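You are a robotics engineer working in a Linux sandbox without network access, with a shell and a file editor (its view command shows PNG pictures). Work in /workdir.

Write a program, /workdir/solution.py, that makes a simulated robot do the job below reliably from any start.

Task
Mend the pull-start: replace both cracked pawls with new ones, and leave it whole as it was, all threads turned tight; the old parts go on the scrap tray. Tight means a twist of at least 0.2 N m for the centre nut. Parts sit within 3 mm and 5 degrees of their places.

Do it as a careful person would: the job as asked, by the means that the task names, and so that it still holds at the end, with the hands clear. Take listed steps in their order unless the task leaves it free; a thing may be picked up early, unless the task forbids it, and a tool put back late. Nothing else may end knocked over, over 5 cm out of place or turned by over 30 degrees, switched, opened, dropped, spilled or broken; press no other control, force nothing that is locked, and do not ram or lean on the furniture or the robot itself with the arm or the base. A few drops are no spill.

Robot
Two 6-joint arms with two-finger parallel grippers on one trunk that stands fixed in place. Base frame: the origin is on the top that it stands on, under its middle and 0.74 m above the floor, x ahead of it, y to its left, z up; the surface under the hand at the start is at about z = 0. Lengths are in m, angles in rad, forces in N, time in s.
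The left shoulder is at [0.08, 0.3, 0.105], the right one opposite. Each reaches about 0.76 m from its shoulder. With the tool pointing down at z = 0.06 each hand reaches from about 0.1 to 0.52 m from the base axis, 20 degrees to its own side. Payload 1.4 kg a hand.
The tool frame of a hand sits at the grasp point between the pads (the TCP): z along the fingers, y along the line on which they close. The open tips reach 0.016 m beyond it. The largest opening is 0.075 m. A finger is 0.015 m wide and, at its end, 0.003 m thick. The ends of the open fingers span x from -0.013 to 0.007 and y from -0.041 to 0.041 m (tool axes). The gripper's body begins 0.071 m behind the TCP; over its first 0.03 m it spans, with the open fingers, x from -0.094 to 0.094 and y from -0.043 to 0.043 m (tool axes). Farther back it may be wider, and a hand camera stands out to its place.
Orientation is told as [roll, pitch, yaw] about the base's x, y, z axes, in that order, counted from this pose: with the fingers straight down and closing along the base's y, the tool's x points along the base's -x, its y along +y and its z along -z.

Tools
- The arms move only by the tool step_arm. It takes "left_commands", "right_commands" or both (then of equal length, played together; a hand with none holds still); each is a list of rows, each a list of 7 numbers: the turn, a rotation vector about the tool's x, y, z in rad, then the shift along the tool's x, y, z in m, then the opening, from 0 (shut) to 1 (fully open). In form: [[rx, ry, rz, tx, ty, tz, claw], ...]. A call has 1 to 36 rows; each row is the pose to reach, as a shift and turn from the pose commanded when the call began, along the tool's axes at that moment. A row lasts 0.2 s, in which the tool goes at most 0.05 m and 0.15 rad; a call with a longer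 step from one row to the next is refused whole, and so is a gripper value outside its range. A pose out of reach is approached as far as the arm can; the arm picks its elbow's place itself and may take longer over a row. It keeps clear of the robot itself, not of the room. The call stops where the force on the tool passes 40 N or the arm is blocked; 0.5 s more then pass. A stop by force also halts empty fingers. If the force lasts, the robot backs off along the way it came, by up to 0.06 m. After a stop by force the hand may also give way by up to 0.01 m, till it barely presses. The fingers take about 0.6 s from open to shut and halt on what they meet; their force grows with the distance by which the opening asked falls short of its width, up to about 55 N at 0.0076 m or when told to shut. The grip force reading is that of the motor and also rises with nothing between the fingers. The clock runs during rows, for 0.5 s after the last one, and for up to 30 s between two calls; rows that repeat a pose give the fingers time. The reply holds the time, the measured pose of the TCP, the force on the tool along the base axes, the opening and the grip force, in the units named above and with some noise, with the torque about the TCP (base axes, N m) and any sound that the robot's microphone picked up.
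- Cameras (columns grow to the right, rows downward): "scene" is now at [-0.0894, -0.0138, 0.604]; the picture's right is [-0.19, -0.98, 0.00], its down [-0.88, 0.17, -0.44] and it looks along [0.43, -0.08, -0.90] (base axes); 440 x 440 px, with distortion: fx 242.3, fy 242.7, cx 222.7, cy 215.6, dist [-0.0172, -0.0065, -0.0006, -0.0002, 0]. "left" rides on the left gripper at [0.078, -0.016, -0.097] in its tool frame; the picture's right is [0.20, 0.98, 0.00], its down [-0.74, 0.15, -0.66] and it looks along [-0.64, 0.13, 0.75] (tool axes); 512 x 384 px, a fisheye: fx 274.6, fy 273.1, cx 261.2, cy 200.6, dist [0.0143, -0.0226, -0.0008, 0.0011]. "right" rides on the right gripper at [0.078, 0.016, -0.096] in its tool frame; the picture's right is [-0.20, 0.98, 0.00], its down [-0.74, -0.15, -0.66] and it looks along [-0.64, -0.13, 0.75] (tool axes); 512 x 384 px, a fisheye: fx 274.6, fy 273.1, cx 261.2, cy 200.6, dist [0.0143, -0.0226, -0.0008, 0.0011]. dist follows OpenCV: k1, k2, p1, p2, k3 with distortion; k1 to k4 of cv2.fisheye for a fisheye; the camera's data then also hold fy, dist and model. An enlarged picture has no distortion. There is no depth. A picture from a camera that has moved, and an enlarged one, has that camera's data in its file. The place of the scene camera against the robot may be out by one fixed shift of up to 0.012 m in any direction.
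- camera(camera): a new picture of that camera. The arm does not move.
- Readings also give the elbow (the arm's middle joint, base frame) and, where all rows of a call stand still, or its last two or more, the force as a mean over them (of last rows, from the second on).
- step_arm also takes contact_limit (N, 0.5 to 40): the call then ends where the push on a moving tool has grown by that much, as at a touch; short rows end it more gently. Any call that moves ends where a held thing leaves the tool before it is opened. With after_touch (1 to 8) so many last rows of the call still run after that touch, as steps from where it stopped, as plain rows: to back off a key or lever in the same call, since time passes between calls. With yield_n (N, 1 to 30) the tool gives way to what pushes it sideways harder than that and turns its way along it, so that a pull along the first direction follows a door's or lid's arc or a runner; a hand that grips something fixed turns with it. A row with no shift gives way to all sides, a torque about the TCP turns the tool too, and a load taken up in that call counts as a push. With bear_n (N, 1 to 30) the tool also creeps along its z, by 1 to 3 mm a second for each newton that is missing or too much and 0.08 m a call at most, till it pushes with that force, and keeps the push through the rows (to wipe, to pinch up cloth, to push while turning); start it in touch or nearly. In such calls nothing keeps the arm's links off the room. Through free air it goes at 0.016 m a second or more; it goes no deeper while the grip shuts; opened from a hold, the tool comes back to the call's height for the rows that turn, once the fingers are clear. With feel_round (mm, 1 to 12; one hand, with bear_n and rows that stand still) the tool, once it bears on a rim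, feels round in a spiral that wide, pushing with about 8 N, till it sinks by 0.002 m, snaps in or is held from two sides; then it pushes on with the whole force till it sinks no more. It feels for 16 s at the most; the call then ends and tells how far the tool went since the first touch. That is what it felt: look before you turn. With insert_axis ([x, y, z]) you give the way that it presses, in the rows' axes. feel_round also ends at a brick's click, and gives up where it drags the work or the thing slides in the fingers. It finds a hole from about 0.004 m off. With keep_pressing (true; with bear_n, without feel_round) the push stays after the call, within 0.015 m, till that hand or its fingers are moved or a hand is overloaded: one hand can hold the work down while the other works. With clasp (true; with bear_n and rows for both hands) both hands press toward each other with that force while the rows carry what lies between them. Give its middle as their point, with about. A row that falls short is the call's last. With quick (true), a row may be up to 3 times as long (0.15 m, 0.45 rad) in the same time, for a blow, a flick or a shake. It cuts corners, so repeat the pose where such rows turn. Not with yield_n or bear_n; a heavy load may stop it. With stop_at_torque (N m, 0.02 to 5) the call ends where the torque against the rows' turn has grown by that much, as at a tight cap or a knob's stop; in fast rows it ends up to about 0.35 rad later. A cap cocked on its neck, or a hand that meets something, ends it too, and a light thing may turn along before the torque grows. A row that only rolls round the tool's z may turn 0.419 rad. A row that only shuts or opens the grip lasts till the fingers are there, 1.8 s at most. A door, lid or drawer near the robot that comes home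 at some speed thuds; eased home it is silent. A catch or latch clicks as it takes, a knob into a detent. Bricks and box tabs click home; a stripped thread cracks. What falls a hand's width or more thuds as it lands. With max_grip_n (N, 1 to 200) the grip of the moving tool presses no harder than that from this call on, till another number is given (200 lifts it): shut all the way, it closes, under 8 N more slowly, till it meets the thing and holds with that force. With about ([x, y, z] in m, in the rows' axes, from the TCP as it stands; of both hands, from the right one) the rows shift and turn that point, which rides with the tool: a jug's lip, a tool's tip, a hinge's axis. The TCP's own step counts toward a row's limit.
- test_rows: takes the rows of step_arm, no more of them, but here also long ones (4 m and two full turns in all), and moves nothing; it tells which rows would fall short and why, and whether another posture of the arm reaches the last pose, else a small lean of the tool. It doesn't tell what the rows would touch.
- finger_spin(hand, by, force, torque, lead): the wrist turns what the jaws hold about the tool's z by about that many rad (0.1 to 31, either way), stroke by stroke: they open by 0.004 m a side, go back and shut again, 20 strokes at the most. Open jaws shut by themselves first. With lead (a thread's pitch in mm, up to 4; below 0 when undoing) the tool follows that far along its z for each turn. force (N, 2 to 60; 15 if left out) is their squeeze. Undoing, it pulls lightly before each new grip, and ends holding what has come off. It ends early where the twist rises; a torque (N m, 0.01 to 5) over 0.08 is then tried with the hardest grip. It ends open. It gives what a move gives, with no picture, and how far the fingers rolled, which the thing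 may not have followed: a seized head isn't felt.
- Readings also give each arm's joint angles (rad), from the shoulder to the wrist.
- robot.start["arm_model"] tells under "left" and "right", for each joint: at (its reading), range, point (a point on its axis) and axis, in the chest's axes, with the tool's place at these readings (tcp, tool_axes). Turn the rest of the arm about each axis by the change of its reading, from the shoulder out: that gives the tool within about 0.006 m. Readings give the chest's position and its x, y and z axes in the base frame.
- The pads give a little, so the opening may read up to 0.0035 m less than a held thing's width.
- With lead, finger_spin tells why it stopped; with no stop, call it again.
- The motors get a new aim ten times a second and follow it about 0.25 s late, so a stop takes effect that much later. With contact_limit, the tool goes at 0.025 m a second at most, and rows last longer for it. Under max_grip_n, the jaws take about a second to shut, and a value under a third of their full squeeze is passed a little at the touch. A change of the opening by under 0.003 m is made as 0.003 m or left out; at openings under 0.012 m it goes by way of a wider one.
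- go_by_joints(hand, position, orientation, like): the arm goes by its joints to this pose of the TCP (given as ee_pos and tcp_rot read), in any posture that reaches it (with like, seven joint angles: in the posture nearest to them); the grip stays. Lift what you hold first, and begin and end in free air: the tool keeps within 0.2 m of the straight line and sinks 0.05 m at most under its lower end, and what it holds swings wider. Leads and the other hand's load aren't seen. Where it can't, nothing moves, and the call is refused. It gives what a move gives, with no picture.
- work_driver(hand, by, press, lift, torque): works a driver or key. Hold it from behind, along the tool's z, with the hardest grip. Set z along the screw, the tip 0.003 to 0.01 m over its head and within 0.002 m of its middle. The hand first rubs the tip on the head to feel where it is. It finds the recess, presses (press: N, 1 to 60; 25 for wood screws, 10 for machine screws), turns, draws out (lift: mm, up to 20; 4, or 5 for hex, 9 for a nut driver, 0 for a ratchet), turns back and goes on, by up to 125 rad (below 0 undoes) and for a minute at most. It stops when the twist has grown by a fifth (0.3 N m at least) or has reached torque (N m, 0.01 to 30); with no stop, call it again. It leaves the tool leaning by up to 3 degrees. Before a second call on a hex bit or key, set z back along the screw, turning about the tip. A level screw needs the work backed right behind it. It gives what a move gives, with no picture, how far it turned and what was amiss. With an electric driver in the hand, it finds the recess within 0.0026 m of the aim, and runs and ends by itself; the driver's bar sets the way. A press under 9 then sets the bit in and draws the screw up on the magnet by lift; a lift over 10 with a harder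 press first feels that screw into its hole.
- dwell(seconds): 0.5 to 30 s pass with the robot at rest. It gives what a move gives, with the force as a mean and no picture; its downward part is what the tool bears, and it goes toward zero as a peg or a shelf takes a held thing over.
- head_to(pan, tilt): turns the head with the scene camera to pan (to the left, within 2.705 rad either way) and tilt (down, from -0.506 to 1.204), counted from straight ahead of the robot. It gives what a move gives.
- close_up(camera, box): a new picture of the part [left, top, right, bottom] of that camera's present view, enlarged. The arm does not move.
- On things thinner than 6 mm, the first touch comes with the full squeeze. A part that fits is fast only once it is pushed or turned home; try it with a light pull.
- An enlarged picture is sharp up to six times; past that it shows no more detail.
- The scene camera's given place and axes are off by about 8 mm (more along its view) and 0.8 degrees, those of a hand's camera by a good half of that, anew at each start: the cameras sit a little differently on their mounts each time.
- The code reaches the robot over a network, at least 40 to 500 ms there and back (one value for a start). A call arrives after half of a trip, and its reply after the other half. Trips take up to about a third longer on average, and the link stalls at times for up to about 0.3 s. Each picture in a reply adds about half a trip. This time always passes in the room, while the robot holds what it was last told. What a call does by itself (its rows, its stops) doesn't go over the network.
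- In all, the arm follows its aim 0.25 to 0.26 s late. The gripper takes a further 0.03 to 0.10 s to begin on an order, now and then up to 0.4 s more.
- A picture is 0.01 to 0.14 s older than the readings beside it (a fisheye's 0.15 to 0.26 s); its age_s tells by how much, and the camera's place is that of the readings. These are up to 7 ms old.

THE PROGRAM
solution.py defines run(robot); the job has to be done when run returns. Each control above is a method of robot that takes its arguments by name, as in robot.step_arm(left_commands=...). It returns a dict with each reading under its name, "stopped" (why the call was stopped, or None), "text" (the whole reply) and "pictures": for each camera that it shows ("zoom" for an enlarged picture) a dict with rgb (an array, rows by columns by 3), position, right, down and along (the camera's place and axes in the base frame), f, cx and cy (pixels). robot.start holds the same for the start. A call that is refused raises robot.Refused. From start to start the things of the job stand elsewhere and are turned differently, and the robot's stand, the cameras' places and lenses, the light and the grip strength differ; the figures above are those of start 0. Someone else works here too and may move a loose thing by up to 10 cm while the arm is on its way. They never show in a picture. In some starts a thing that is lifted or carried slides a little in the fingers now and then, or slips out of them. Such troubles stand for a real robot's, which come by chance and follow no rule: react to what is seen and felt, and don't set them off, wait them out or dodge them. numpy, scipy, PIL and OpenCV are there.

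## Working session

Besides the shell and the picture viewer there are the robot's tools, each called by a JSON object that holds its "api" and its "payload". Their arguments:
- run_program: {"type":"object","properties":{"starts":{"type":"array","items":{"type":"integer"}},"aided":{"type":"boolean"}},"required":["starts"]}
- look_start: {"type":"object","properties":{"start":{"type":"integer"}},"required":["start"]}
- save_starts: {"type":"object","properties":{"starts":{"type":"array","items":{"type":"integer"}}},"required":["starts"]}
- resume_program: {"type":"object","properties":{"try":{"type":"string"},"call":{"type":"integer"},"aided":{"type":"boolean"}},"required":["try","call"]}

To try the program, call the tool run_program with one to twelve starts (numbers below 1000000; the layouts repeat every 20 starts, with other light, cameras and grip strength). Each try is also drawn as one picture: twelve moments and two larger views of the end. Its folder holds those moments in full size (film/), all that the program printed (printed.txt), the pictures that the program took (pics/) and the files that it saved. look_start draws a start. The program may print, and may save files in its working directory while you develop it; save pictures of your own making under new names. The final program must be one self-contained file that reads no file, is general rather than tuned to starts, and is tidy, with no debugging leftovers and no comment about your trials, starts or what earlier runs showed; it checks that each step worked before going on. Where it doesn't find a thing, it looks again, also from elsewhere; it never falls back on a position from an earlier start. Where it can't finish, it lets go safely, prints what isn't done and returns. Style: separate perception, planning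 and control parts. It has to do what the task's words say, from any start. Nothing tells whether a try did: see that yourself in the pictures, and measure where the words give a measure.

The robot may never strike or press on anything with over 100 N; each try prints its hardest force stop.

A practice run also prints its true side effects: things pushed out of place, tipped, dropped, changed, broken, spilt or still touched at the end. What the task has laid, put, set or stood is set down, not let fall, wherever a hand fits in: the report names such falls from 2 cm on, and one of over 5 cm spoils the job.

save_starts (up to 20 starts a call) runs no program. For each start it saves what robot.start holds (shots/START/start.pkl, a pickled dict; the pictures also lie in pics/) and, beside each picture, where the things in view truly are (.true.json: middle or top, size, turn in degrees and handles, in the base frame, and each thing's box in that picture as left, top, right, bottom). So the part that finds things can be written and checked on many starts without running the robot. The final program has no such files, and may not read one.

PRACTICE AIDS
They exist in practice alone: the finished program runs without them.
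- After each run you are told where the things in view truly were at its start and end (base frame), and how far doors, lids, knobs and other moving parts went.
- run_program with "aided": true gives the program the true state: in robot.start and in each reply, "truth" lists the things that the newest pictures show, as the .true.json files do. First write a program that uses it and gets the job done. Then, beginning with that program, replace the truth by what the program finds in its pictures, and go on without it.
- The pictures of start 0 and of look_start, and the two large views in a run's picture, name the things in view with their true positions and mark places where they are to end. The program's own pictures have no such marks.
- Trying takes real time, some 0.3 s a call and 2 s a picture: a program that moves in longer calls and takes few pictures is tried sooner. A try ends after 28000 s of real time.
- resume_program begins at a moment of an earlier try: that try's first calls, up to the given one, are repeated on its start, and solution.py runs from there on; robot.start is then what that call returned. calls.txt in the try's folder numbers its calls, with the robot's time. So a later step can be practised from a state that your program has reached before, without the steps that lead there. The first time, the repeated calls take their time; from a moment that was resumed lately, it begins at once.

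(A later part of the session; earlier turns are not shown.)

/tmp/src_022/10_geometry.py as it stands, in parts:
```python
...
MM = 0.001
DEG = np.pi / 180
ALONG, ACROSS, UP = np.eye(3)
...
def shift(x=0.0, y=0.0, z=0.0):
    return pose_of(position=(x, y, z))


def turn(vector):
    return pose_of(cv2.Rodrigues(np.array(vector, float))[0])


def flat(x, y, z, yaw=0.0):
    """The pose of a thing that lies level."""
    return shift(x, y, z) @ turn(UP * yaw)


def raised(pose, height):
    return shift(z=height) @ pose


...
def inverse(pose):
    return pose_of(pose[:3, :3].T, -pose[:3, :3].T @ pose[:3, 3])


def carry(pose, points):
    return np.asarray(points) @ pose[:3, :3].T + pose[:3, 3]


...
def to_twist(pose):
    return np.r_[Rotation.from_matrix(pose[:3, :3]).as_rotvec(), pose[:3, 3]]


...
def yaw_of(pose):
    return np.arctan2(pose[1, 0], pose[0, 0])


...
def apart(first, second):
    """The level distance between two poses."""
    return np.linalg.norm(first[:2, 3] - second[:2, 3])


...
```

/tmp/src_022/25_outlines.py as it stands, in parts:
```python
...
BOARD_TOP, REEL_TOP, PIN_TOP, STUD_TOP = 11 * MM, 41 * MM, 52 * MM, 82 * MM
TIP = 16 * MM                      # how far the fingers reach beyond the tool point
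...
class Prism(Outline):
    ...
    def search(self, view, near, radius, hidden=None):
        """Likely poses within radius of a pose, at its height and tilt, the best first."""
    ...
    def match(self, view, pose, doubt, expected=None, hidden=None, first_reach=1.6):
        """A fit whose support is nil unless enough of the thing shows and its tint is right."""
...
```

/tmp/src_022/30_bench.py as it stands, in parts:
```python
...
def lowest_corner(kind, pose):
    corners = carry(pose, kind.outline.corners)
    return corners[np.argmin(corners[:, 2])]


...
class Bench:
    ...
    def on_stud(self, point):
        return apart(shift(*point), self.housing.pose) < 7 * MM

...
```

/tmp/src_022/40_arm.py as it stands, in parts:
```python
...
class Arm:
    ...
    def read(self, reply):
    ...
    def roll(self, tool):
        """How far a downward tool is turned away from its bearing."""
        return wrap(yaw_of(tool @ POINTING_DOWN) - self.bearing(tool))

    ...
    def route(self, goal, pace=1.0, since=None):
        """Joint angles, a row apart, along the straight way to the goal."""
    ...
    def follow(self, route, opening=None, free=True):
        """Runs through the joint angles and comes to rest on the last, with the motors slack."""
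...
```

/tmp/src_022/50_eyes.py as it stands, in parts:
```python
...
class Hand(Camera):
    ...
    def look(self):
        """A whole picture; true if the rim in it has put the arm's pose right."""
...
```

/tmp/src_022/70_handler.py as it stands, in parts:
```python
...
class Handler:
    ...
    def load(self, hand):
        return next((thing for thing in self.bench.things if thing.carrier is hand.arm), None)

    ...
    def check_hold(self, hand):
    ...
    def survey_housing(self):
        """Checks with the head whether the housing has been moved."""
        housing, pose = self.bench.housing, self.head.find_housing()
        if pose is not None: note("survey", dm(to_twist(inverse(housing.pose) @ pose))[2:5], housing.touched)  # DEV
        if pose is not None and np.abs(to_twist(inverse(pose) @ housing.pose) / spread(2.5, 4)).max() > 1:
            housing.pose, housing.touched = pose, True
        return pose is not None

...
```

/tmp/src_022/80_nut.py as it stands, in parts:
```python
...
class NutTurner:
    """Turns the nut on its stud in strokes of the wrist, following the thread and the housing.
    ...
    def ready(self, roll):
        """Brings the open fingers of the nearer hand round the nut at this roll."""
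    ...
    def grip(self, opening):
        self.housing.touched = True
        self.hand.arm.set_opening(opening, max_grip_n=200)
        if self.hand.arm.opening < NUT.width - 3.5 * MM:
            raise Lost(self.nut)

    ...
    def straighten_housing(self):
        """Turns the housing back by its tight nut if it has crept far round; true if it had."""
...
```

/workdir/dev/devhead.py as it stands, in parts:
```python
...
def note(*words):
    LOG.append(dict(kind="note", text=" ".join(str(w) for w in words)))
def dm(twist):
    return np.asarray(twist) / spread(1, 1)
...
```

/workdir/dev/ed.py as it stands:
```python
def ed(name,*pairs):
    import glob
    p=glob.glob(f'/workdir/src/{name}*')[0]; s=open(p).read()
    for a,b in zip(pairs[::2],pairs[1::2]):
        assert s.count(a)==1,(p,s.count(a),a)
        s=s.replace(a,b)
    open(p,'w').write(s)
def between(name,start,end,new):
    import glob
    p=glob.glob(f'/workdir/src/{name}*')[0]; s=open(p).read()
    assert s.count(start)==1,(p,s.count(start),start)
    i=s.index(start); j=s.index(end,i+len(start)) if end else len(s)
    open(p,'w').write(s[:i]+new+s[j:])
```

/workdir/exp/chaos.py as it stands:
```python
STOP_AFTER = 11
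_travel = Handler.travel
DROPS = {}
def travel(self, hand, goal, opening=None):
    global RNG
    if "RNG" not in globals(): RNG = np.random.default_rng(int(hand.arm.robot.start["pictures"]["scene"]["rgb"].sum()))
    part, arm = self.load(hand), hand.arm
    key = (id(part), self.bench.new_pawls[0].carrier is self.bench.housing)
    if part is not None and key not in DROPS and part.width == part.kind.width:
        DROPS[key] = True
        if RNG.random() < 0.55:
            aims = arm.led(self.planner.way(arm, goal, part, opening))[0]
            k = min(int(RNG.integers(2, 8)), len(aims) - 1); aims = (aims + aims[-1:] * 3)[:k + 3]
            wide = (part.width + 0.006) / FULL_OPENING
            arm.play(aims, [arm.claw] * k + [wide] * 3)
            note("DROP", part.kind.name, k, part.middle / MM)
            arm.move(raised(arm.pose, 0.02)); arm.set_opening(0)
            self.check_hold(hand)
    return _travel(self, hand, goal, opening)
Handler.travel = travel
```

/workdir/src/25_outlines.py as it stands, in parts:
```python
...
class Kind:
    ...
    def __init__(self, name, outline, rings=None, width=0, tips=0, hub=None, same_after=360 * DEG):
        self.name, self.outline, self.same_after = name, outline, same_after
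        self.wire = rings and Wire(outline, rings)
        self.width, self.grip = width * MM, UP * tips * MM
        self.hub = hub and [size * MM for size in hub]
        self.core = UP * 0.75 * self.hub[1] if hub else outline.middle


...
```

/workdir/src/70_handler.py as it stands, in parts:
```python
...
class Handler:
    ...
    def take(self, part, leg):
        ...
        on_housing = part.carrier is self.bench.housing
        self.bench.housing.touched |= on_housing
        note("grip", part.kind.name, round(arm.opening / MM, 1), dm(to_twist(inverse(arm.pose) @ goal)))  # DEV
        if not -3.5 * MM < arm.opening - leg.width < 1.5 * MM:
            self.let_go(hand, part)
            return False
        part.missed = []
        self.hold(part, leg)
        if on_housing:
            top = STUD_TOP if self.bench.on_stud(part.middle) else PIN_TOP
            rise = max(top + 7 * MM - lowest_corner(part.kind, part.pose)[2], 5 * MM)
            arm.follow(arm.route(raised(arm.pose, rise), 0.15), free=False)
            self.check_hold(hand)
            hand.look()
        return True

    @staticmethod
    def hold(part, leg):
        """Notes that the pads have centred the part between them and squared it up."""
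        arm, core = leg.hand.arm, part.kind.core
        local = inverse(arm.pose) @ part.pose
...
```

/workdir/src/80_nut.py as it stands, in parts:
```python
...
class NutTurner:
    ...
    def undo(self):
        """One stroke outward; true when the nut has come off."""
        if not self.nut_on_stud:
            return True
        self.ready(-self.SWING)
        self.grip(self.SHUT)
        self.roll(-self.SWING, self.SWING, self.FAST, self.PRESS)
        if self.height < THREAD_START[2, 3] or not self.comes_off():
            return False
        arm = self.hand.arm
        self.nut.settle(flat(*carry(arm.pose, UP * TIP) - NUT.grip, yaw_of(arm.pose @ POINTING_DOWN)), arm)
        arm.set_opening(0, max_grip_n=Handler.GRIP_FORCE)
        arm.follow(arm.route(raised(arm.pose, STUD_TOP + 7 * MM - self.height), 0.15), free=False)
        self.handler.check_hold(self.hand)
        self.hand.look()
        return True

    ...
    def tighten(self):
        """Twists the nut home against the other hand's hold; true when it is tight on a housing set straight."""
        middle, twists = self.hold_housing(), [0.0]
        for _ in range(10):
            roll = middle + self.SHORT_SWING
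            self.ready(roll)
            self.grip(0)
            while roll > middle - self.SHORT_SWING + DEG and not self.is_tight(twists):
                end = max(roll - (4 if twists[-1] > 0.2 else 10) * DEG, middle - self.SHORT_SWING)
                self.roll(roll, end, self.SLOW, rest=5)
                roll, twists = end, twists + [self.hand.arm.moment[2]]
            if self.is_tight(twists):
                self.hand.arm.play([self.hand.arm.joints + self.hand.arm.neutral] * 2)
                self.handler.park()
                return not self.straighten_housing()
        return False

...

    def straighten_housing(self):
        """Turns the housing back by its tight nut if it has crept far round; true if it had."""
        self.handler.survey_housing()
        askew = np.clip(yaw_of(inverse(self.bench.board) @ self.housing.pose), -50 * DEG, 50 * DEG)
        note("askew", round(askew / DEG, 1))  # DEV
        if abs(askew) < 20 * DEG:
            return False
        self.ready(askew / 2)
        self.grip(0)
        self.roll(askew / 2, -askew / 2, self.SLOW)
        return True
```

View /tmp/a.png

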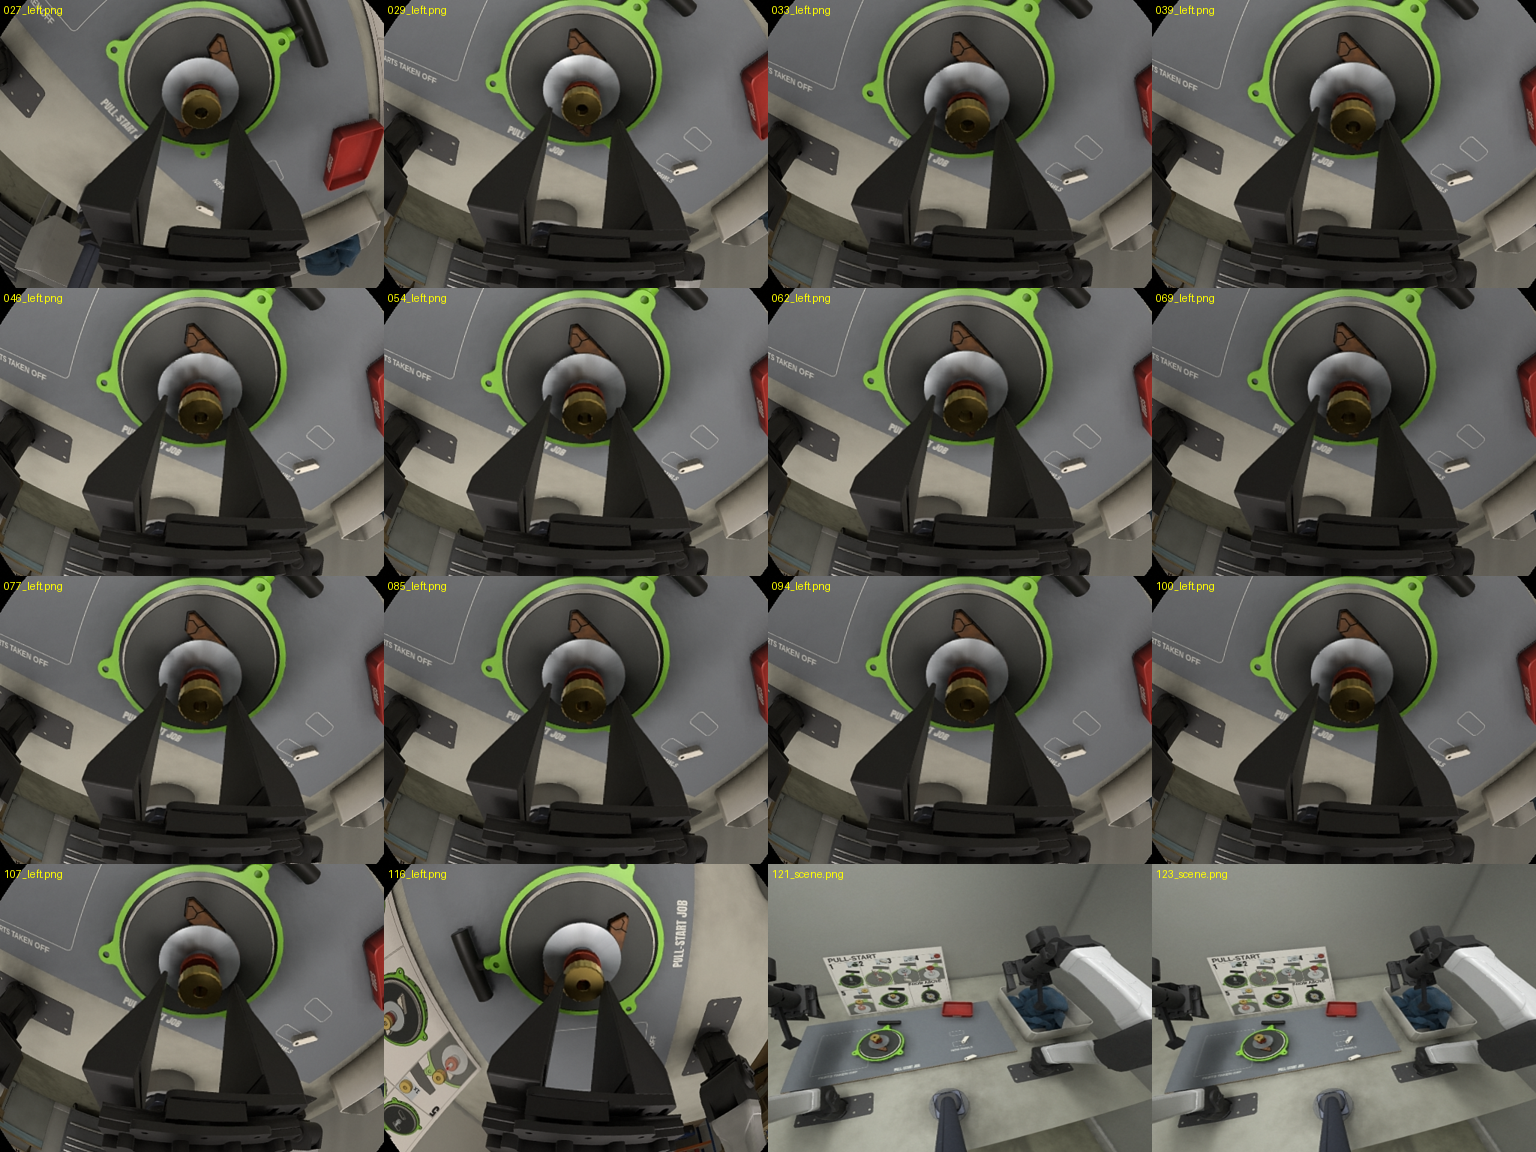

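```bash
cd /workdir/runs; python3 - <<'EOF'
from PIL import Image, ImageDraw
import glob,os,json,re
def lift_pic(run):
    # first left picture taken with the wrist at +115 deg after the strokes
    fs=sorted(glob.glob(f'{run}/pics/*_left.png'))
    for f in fs:
        n=int(os.path.basename(f)[:3]); j=json.load(open(f[:-3]+'json'))
        if n>60 and j['right'][0]<-0.5: return f,j
out=[]
for s in (231,234,233,228,235,236):
    f,j=lift_pic(f'022_start{s}'); print(s,f,j['position']); out.append(f)
im=Image.new('RGB',(1500,1000+500))
for i,f in enumerate(out):
    p=Image.open(f).convert('RGB').crop((140,0,390,250)).resize((500,500),Image.LANCZOS); ImageDraw.Draw(p).text((4,4),f,fill=(255,255,0)); im.paste(p,(i%3*500,i//3*500))
for i,n in enumerate((122,124,125)):
    p=Image.open(f'022_start231/pics/{n}_zoom.png').convert('RGB').resize((500,500)); im.paste(p,(i*500,1000))
im.resize((1200,1200)).save('/tmp/a.png')
EOF
sed -n 1,400p ../src/50_eyes.py | sed -n '/^class Hand/,$p'
```

```text
231 022_start231/pics/116_left.png [0.2514, 0.0231, 0.2136]
234 022_start234/pics/110_left.png [0.2584, 0.0235, 0.2097]
233 022_start233/pics/108_left.png [0.2475, 0.018, 0.2115]
228 022_start228/pics/114_left.png [0.245, 0.0265, 0.215]
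235 022_start235/pics/099_left.png [0.2513, 0.0234, 0.2097]
236 022_start236/pics/102_left.png [0.2454, 0.02, 0.2091]
class Hand(Camera):
    """An arm's camera.  Each whole picture that shows the rim corrects the arm's calibration."""

    def __init__(self, arm, bench):
        super().__init__(arm.robot, arm.side)
        self.arm, self.bench, self.housing = arm, bench, bench.housing
        self.calibrated = False

    def hidden(self):
        return behind_fingers(self.whole.pose @ inverse(self.arm.mount), self.arm.opening, self.whole.pose[:3, 3])

    def find_fingers(self, view, reach):
        """Measures where the camera sits on the hand; false if the fingers are not made out."""
        view.pose, fingers = self.arm.mount, Fingers(self.arm.opening)
        fit = fingers.fit(view, fingers.slide(view, np.eye(4), reach), spread(0.3, 5), (6, 4, 3, 2), np.eye(4))
        note("fingers", self.name, dm(to_twist(fit.pose)), round(fit.support, 2))  # DEV
        if fit.support > SURE:
            self.arm.mount = inverse(fit.pose) @ self.arm.mount
        return fit.support > SURE

    def look(self):
        """A whole picture; true if the rim in it has put the arm's pose right."""
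        arm, view = self.arm, self.take()
        view.pose = arm.pose @ arm.mount
        seen = self._sight_rim(view)
        view.pose = arm.pose @ arm.mount
        record("view", name=self.name, view=pack(view), joints=arm.joints, opening=arm.opening, mount=arm.mount, seen=seen)  # DEV
        return seen

    def locate(self, thing):
        """Sees just where a thing lies that should be near the fingers."""
        if not self.look() and thing.carrier is self.housing:
            raise Lost(self.housing)
        kind, hidden = thing.kind, self.hidden()
        view = self.enlarge(thing.middle, kind.outline.radius + 18 * MM)
        if thing.carrier is None:
            hidden = behind_rim(self.housing.pose, view.pose[:3, 3], hidden)
        guesses = kind.outline.search(view, levelled(thing.pose, kind.outline.middle), 18 * MM, hidden)[:3]
        if thing.carrier is None:
            guesses = [grounded(view, self.bench, kind, guess) for guess in guesses]
        best = max((fit_resting(view, kind, guess, hidden) for guess in guesses),
                   key=lambda fit: fit.support, default=Fit())
        if guesses: note("locate", kind.name, dm(to_twist(inverse(thing.pose) @ best.pose)), round(best.support, 2))  # DEV
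        record("fit", what="locate", name=kind.name, guess=thing.pose, pose=best.pose, support=best.support, housing=self.housing.pose)  # DEV
        if kind is NUT and best.support > SURE:
            overturned = best.pose @ turned_about(kind.outline.middle, ALONG * np.pi)
            best = best._replace(pose=overturned) if COLLAR.shows(view, overturned, hidden) else best
        resting, doubtful = best, best.support < (CLEAR if kind is NEW_PAWL else SURE)
        if kind.wire and (doubtful or askew(best.pose, thing.pose)):
            other = max((fit_tumbled(view, kind, guess, hidden) for guess in guesses[:1] + [thing.pose]),
                        key=lambda fit: fit.support)
            if other.support > kind.wire.sure and (best.support < SURE or askew(best.pose, other.pose)):
                best = other
        if best.support < SURE:
            raise Lost(thing)
        thing.lost_at = []
        self.bench.put(thing, best.pose)
        if thing.carrier is None and kind is not TRAY and best is resting:
            thing.settle(self._sight_floor(thing), None)

    def measure_held(self, part):
        """Sees, after a look, how the part sits between the pads; false if it is not made out."""
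        outline, hidden = part.kind.outline, self.hidden()
        view = self.enlarge(part.middle, outline.radius + 10 * MM)
        square = turn(UP * (0 if outline.period else yaw_of(inverse(part.local) @ POINTING_DOWN)))
        expected = part.pose @ square
        fits = []
        for pitch in np.array([0, 12, -12, 25, -25]) * DEG:
            start = expected @ turn([0, pitch, 0])
            for pose in (start, outline.slide(view, start, 7 * view.pixels_per_mm(start), hidden)):
                fits.append(outline.match(view, pose, spread([0.7, 6, 0.7], [3, 0.5, 3]), start, hidden, 2.5))
            fit = max(fits, key=lambda fit: fit.support)
            if fit.support > 0.8:
                break
        note("held", part.kind.name, len(fits), dm(to_twist(inverse(expected) @ fit.pose)), round(fit.support, 2))  # DEV
        record("fit", what="held", name=part.kind.name, guess=expected, pose=fit.pose, support=fit.support, housing=self.housing.pose)  # DEV
        if fit.support > SURE:
            part.settle(fit.pose @ inverse(square), self.arm)
        return fit.support > SURE

    def _sight_floor(self, part):
        """Puts the arm's height right by a part that lies on the bench; returns the part's pose as it then is."""
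        arm, pose, point = self.arm, part.pose, lowest_corner(part.kind, part.pose)
        miss, tool = self.bench.floor(point)[0] - point[2], arm.pose
        if abs(miss) > 8 * MM or abs(self.bench.inside_board(point)[0]) < 0.008:
            return pose
        to_tool = twist_map(inverse(tool) @ shift(*point))
        arm.calibration.sighted(arm.joints, raised(tool, miss),
                                to_tool @ np.diag(spread(20, [200, 200, 0.8]) ** 2) @ to_tool.T)
        note("   floor", round(miss / MM, 1), dm(to_twist(inverse(tool) @ arm.pose)))  # DEV
        return arm.pose @ inverse(tool) @ pose

    def _sight_rim(self, view):
        arm, housing = self.arm, self.housing.pose
        tool, hidden = arm.pose, self.hidden()
        if self.housing.touched and self.calibrated and apart(tool, housing) > 0.1:
            return False
        to_housing = twist_map(inverse(housing) @ tool)
        doubt = np.sqrt(np.diag(to_housing @ arm.calibration.doubt(arm.joints) @ to_housing.T))
        if self.housing.touched:
            doubt = np.hypot(doubt, spread([0, 0, 4], [3, 3, 0]))
        unsure = 3 * doubt[3:].max() / MM * view.pixels_per_mm(housing)
        start = housing
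        if unsure > 4:
            start = RIM.slide(view, housing, min(unsure, 45), hidden)
        reaches, doubt = (9, 6, 4, 2.5, 1.5) if unsure > 8 else (5, 3, 1.5), 2 * doubt + spread(0.2, 1)
        fit = RIM.fit(view, start, doubt, reaches, housing, hidden, noise=0.5)
        if self.housing.touched:
            turned = RIM.fit(view, RIM.spin(view, fit.pose, 58 * DEG, hidden), doubt, (5, 3, 1.5), None, hidden, 0.5)
            note("   spin", len(fit.pixels), len(turned.pixels), round(yaw_of(inverse(fit.pose) @ turned.pose) / DEG, 1))  # DEV
            fit = turned if len(turned.pixels) > len(fit.pixels) + 7 else fit
        note("rim", self.name, round(unsure, 1), len(fit.pixels), round(fit.support, 2), dm(to_twist(inverse(tool) @ housing @ inverse(fit.pose) @ tool)))  # DEV
        if len(fit.pixels) < 50 or fit.support < 0.7:
            return False
        if self.housing.touched:
            axis = carry(fit.pose, (0, 0, Rim.height))
            housing = self.housing.pose = flat(*axis[:2], 0, yaw_of(fit.pose))
            self.housing.touched = False
        to_tool = np.linalg.inv(to_housing)
        cover = to_tool @ np.linalg.inv(fit.information + np.diag(spread(20, 100) ** -2.0)) @ to_tool.T
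        arm.calibration.sighted(arm.joints, housing @ inverse(fit.pose) @ tool,
                                cover + np.diag(spread(0.05, 0.05) ** 2))
        record("sighting", side=self.name, joints=arm.joints, tool=housing @ inverse(fit.pose) @ tool, cover=cover)  # DEV
        return True
```

View /tmp/a.png

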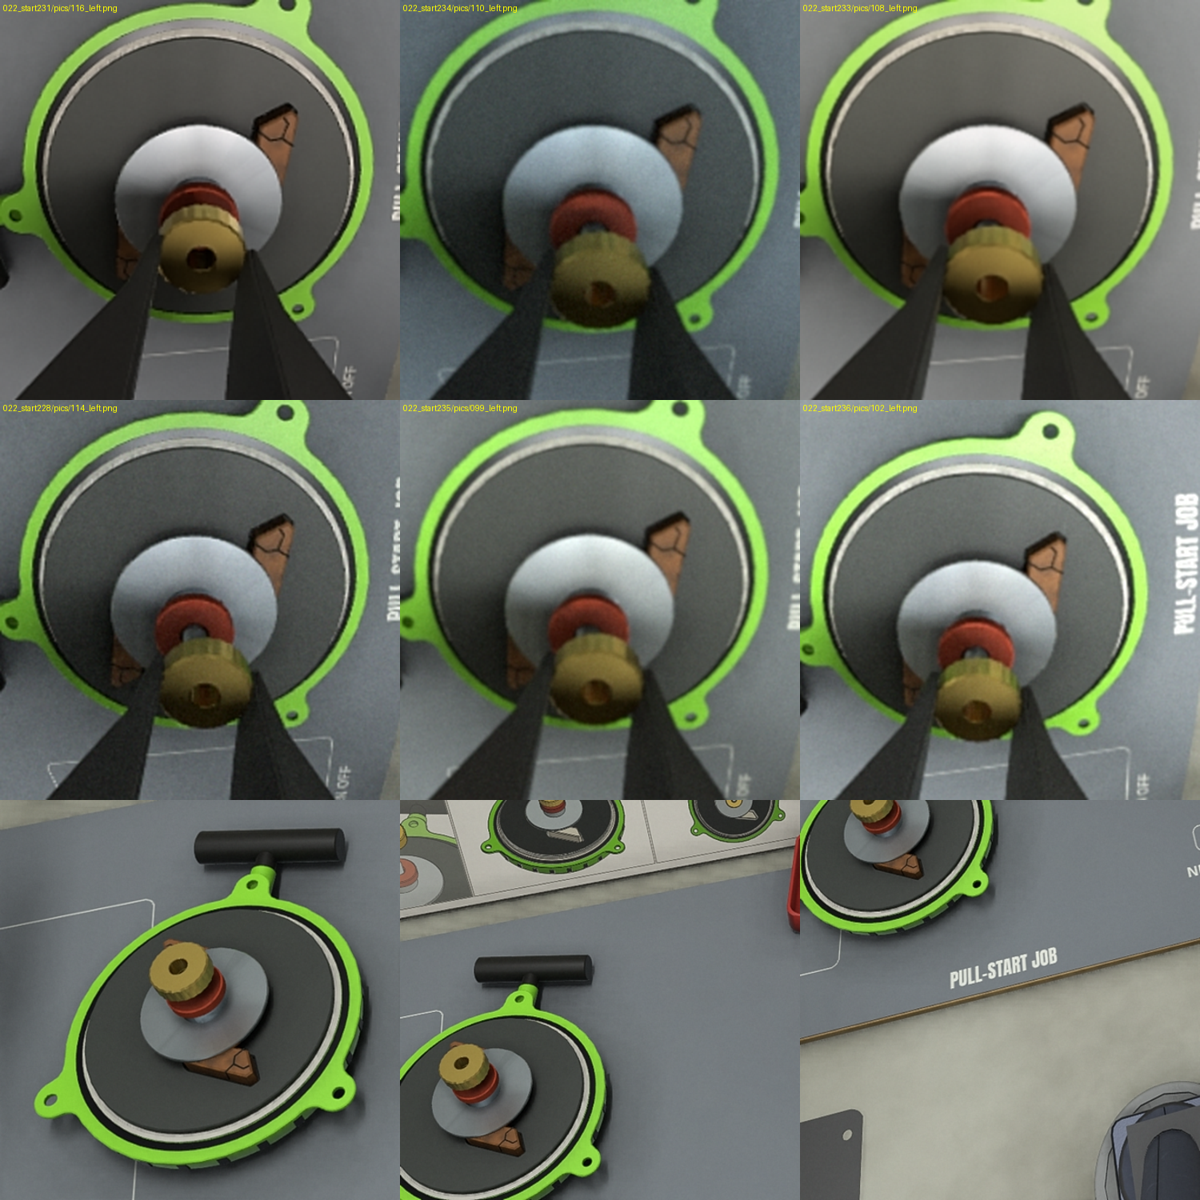

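```bash
cd /workdir; grep -h "   pull" runs/*/notes.txt | awk '{print $2}' | sort -n | uniq -c | awk '{printf "%s:%s ",$2,$1}'; echo; grep -h "^held" runs/01[0-8]*/notes.txt | python3 -c "
import sys,re,numpy as np
from collections import defaultdict
D=defaultdict(list)
for l in sys.stdin:
    m=re.match(r'held (.*?) \d+ \[(.*)\] (\S+)',l)
    if m and float(m[3])>0.55: D[m[1]].append([float(x) for x in m[2].split()])
for k,v in D.items():
    v=np.array(v); print(k,len(v),'z',np.percentile(v[:,5],[0,2,10,50,90,100]).round(1),'x',np.percentile(v[:,3],[0,2,50,98,100]).round(1),'pitch',np.percentile(abs(v[:,1]),[50,90,100]).round(1))
"; grep -h "^survey" runs/*/notes.txt | python3 -c "
import sys,re
for l in sys.stdin:
    v=[float(x) for x in re.search(r'\[(.*)\]',l)[1].split()]
    if max(abs(v[1]),abs(v[2]))>12: print(l.strip())
" | head -20
python3 - <<'EOF'
from PIL import Image, ImageDraw
import glob,os,json
# close-ups in which the retainer lies alone, and the leaflet
fs=sorted(glob.glob('/workdir/runs/022_start233/pics/*_zoom.png'))
sel=[f for f in fs if 120<=int(os.path.basename(f)[:3])<=185][:12]
im=Image.new('RGB',(1280,960))
for i,f in enumerate(sel):
    p=Image.open(f).convert('RGB').resize((320,320)); ImageDraw.Draw(p).text((4,4),os.path.basename(f),fill=(255,255,0)); im.paste(p,(i%4*320,i//4*320))
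im.save('/tmp/a.png')
EOF
```

```text
-0.0:3 0.0:1 0.2:3 0.3:14 0.4:15 0.5:6 0.6:7 0.7:2 0.8:1 1.2:1 1.4:3 1.5:1 1.6:1 1.9:1 2.0:1 2.1:3 2.2:4 2.3:6 2.4:4 2.6:3 2.7:6 2.8:2 3.0:1 3.1:2 3.2:4 3.3:2 3.4:2 3.5:1 3.7:1 3.8:1 3.9:3 4.0:4 4.1:1 4.2:1 4.3:2 4.4:1 4.5:2 4.6:2 4.8:1 5.2:1 
new pawl 99 z [-1.2 -0.8 -0.5 -0.   0.3  0.8] x [-1.  -1.   0.1  1.2  1.6] pitch [0.2 0.4 0.9]
retainer 46 z [-0.   0.   0.1  1.5  1.9  2.2] x [-2.6 -2.2 -1.   0.1  0.2] pitch [0.7 1.5 1.8]
washer 48 z [-0.4 -0.4 -0.3 -0.   0.2  0.5] x [-0.4 -0.4  0.2  0.9  1.3] pitch [0.5 0.8 1.1]
nut 82 z [-1.2 -1.  -0.8 -0.3  0.   0.4] x [-0.5 -0.1  0.6  1.3  1.5] pitch [1.  1.4 4.9]
```

View /tmp/a.png

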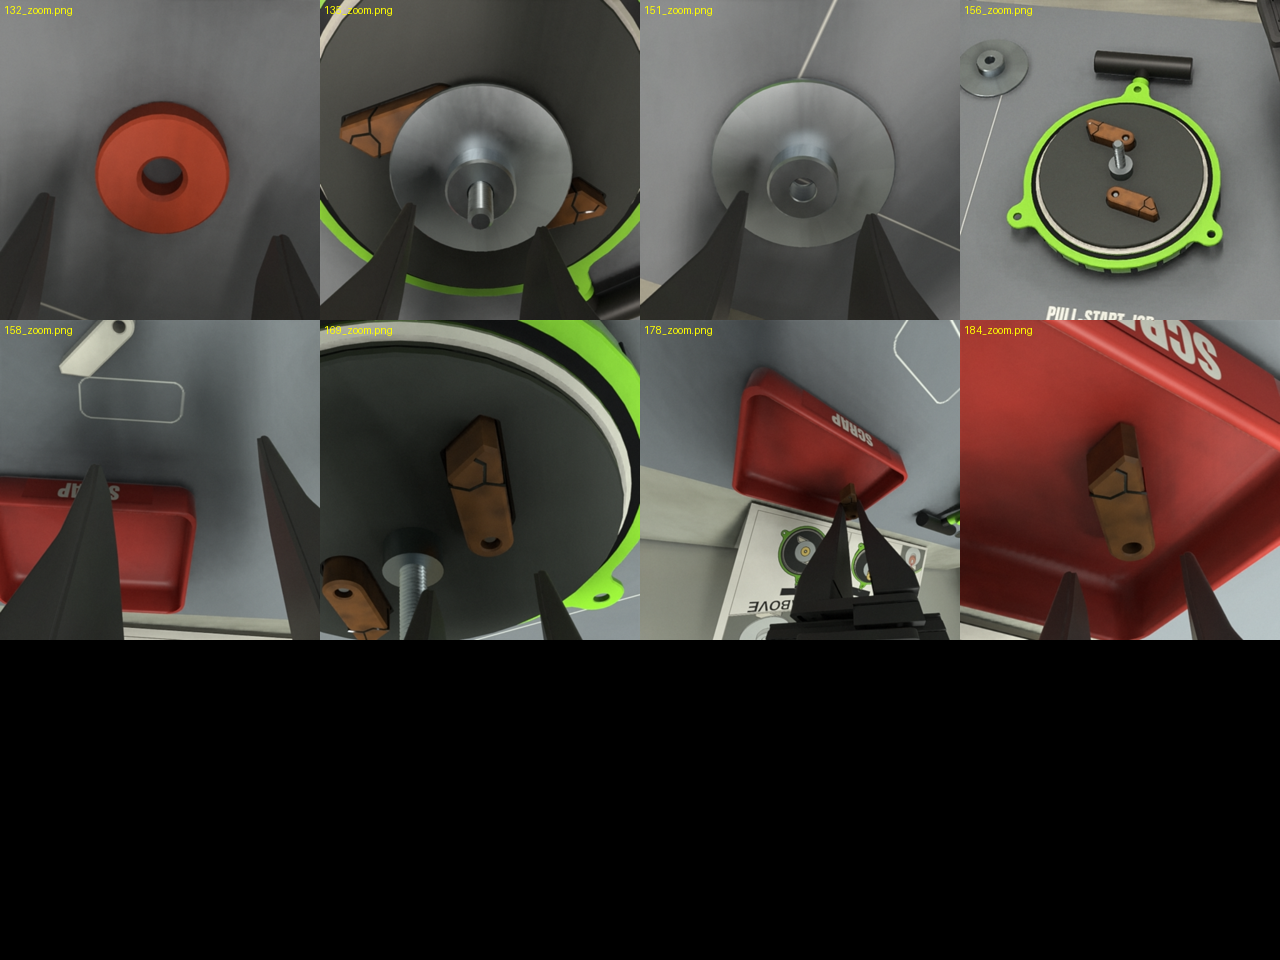

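```bash
cd /workdir; cat > /tmp/e.py <<'EOF'
exec(open('/workdir/dev/ed.py').read())
ed('70',
'''        if on_housing:
            top = STUD_TOP if self.bench.on_stud(part.middle) else PIN_TOP
            rise = max(top + 7 * MM - lowest_corner(part.kind, part.pose)[2], 5 * MM)
            arm.follow(arm.route(raised(arm.pose, rise), 0.15), free=False)
            self.check_hold(hand)
            hand.look()
        return True
''',
'''        if on_housing:
            self.lift_off(hand, part)
        return True

    def lift_off(self, hand, part):
        """Lifts a part so high that it clears its pin or the stud, however far it slides in the fingers."""
        arm, top = hand.arm, STUD_TOP if self.bench.on_stud(part.middle) else PIN_TOP
        lowest = min(lowest_corner(part.kind, part.pose)[2] - 4 * MM, carry(arm.pose, UP * TIP)[2] - part.kind.height)
        arm.follow(arm.route(raised(arm.pose, max(top + 3 * MM - lowest, 5 * MM)), 0.15), free=False)
        self.check_hold(hand)
        hand.look()
''')
ed('25','''        self.core = UP * 0.75''','''        self.height = self.hub[1] if hub else outline.levels[-1]
        self.core = UP * 0.75''')
ed('80',
'''        arm.follow(arm.route(raised(arm.pose, STUD_TOP + 7 * MM - self.height), 0.15), free=False)
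        self.handler.check_hold(self.hand)
        self.hand.look()
''','''        self.handler.lift_off(self.hand, self.nut)
''',
'''true when it is tight on a housing set straight."""''','''true when it is tight and the housing in place."""''',
'''return not self.straighten_housing()''','''return not self.put_housing_back()''')
between('80','    def straighten_housing(self):',None,
'''    def put_housing_back(self):
        """Turns and slides the housing back by its tight nut if it has strayed far; true if it had."""
        self.handler.survey_housing()
        home = self.bench.board
        askew = np.clip(yaw_of(inverse(home) @ self.housing.pose), -50 * DEG, 50 * DEG)
        note("askew", round(askew / DEG, 1), round(apart(home, self.housing.pose) / MM))  # DEV
        if abs(askew) < 20 * DEG and apart(home, self.housing.pose) < 0.03:
            return False
        self.ready(askew / 2)
        self.grip(0)
        self.roll(askew / 2, -askew / 2, self.SLOW)
        arm = self.hand.arm
        before = arm.pose
        arm.follow(arm.route(shift(*(home - self.housing.pose)[:2, 3]) @ before, 0.15), free=False)
        self.housing.pose = shift(*(arm.pose - before)[:2, 3]) @ self.housing.pose @ turn(UP * -askew)
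        note("   slid", dm(to_twist(inverse(home) @ self.housing.pose)), arm.force)  # DEV
        return True
''')
EOF
python3 /tmp/e.py; ls exp; cat exp/stop1.py; cat dev/devhead.py; sed -n '/^class Head/,/^class Hand/p' src/50_eyes.py
```

```text
chaos.py
hold.py
nutflip.py
press.py
relay.py
stop1.py
STOP_AFTER = 1


import pickle, time
np.set_printoptions(precision=2, suppress=True, linewidth=220)
LOG = []
def record(kind, **fields):
    LOG.append(dict(kind=kind, **fields))
def note(*words):
    LOG.append(dict(kind="note", text=" ".join(str(w) for w in words)))
def dm(twist):
    return np.asarray(twist) / spread(1, 1)
def dump(robot):
    pickle.dump(dict(log=LOG, start=dict(robot.start)), open("log.pkl", "wb"))
    open("notes.txt", "w").write("\n".join(e["text"] for e in LOG if e["kind"] == "note") + "\n")
def pack(view):
    return dict(rgb=view.rgb.astype(np.uint8), f=view.focal[0], fy=view.focal[1], cx=view.centre[0] + 0.5, cy=view.centre[1] + 0.5, model=view.model,
                dist=view.dist, right=view.told_pose[:3, 0], down=view.told_pose[:3, 1], along=view.told_pose[:3, 2], position=view.told_pose[:3, 3], pose=view.pose.copy())
def unpack(p):
    view = View(p); view.pose = p["pose"].copy(); return view

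import io, base64, zlib
RESUME = None
STOP_AFTER = 99
SKIP = ()
class Counting:
    def __init__(self, robot, calls=0):
        self._robot, self.calls, self.start, self.Refused, self.t = robot, calls, robot.start, robot.Refused, 0
    def __getattr__(self, name):
        method = getattr(self._robot, name)
        def call(**options):
            self.calls += 1
            try:
                reply = method(**options)
            except self.Refused as e:
                note("REFUSED", name, str(e)[:300]); raise
            self.t = reply.get("time_s", self.t)
            extra = [l[:200] for l in reply.get("text", "").split("\n") if l and not l.startswith(("left", "right", "chest", "head", "time", "stops so far", "stopped in"))]
            if name == "step_arm" and (extra or reply.get("stopped")): note("TEXT", self.calls, reply.get("stopped"), extra)
            if "truth" in reply: record("truth", call=self.calls, truth=reply["truth"])
            return reply
        return call
def snapshot(job):
    names = {id(v): k for k, v in globals().items() if isinstance(v, (type, tuple, Kind)) and k.isidentifier()}
    class P(pickle.Pickler):
        def persistent_id(self, o):
            if isinstance(o, Counting): return "robot"
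            if isinstance(o, View) or (isinstance(o, dict) and "text" in o): return "none"
            if id(o) in names and (isinstance(o, Kind) or isinstance(o, type) and o.__module__ == Kind.__module__): return "g:" + names[id(o)]
    f = io.BytesIO(); P(f, 2).dump(job); return base64.b85encode(zlib.compress(f.getvalue())).decode()
def restore(text, robot):
    class U(pickle.Unpickler):
        def persistent_load(self, p): return robot if p == "robot" else None if p == "none" else globals()[p[2:]]
    return U(io.BytesIO(zlib.decompress(base64.b85decode(text)))).load()
def resumed(job, robot):
    return (job, 0) if RESUME is None else (restore(RESUME[1], robot), RESUME[0])
def skip(job, number, first, name):
    if number < first or number > STOP_AFTER or number in SKIP: return True
    robot = job.head.robot
    note("== STEP", number, name, "call", robot.calls, "t", robot.t, time.strftime("%H:%M:%S"))
    try: record("snapshot", number=number, call=robot.calls, state=snapshot(job))
    except Exception as e: note("no snapshot", repr(e))
    dump(robot)
    return False
class Head(Camera):
    """The scene camera, whose pose is put right by the rim."""

    def __init__(self, robot):
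        super().__init__(robot, "scene")
        self.error = np.eye(4)

    def take(self):
        view = super().take()
        view.pose = view.told_pose @ self.error
        return view

    def find_housing(self):
        """The pose of the housing, level and with its foot on the table's plane."""
        view = self.take()
        patches = blobs(ndimage.binary_closing(is_green(view), iterations=2), 60)
        for patch in patches[:4]:
            points = view.on_level(patch, Rim.height)[:, :2]
            low, high = points.min(0), points.max(0)
            if not 0.11 < (high - low).max() < 0.24:
                continue
            close = self.enlarge(np.r_[(low + high) / 2, Rim.height], 0.115)
            fit = self._fit_rim(close, (low + high) / 2)
            if fit.support > 0.6:
                housing = flat(*fit.pose[:2, 3], 0, yaw_of(fit.pose))
                self.error = inverse(close.told_pose) @ housing @ inverse(fit.pose) @ close.pose
                view.pose = view.told_pose @ self.error
                return housing
        return None

    def angles(self):
        """Yields at once, and then after each of two turns of the head, to see from elsewhere."""
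        yield
        for pan, tilt in ((-0.3, 1.1), (0.15, 1.0)):
            self.robot.head_to(pan=pan, tilt=tilt)
            yield

    def find(self, bench, kind, near, known):
        """Yields the poses of things of a kind, other than the known ones, starting near a pose."""
        self.take()
        tiles = [bench.board @ shift(x, y, BOARD_TOP) for x in (-0.13, 0.09) for y in (-0.26, 0, 0.26)]
        return self.scan(bench, kind, sorted(tiles, key=lambda tile: apart(tile, near)), 0.14, known)

    @staticmethod
    def _fit_rim(view, middle):
        points = view.on_level(np.argwhere(is_green(view))[:, ::-1], Rim.height)[:, :2]
        for width in (0.03, 0.015, 0.008, 0.005):
            offsets = points - middle
            miss = np.linalg.norm(offsets, axis=1) - (Rim.inner + Rim.outer) / 2
            near = np.abs(miss) < width
            if near.sum() < 50:
                return Fit()
            middle = middle + np.linalg.lstsq(unit(offsets[near]), miss[near], rcond=None)[0]
        lugs = ((points - middle) @ [1, 1j])[(miss > 0.008) & (miss < 0.025)]
        third = np.angle(np.sum(unit(lugs[:, None]) ** 3)) / 3
        fits = [RIM.fit(view, flat(*middle, 0, third + k * 120 * DEG), spread(1.5, 12), (8, 5, 3, 2))
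                for k in range(3)]
        # Of the three lugs, the first is the one with the green rope guide beyond it.
        guide = [sample(view.shade("green"), view.pixels([[[0.096, 0, 0.028]]], fit.pose)).item() for fit in fits]
        return fits[int(np.argmax(guide))]


class Hand(Camera):
```

```bash
cd /workdir; cat > exp/shove.py <<'EOF'
_back, _shoved = NutTurner.put_housing_back, []
def _shove(self):
    if _shoved: return _back(self)
    _shoved.append(1); board = self.bench.board
    way = int(abs(self.hand.arm.linkage.rest[1]) * 1000) % 3
    self.bench.board = board @ [flat(0.02, 0.06, 0, 0), flat(0.045, -0.02, 0, -35 * DEG), flat(-0.01, -0.05, 0, 10 * DEG)][way]
    note("SHOVE", way)
    try: return _back(self)
    finally: self.bench.board = board
NutTurner.put_housing_back = _shove
EOF
python3 dev/mock.py 208 3 2>&1 | cut -c1-200; python3 dev/build.py exp/shove.py
```

```text
Both pawls are replaced and the nut is tight.
208 sim 687 calls 252 cpu 25 wL0.26 rL0.29 cL0.19 cL0.15 nL0.2~ nL0.2 nL0.27 rL0.29 wL0.26 nL0.22
Both pawls are replaced and the nut is tight.
3 sim 721 calls 258 cpu 30 wL0.23 rL0.23 cR0.15 cR0.12 nR0.15~ nL0.15 nR0.27~ nL0.26 rL0.23 wL0.23 nL0.23
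2447 lines
```

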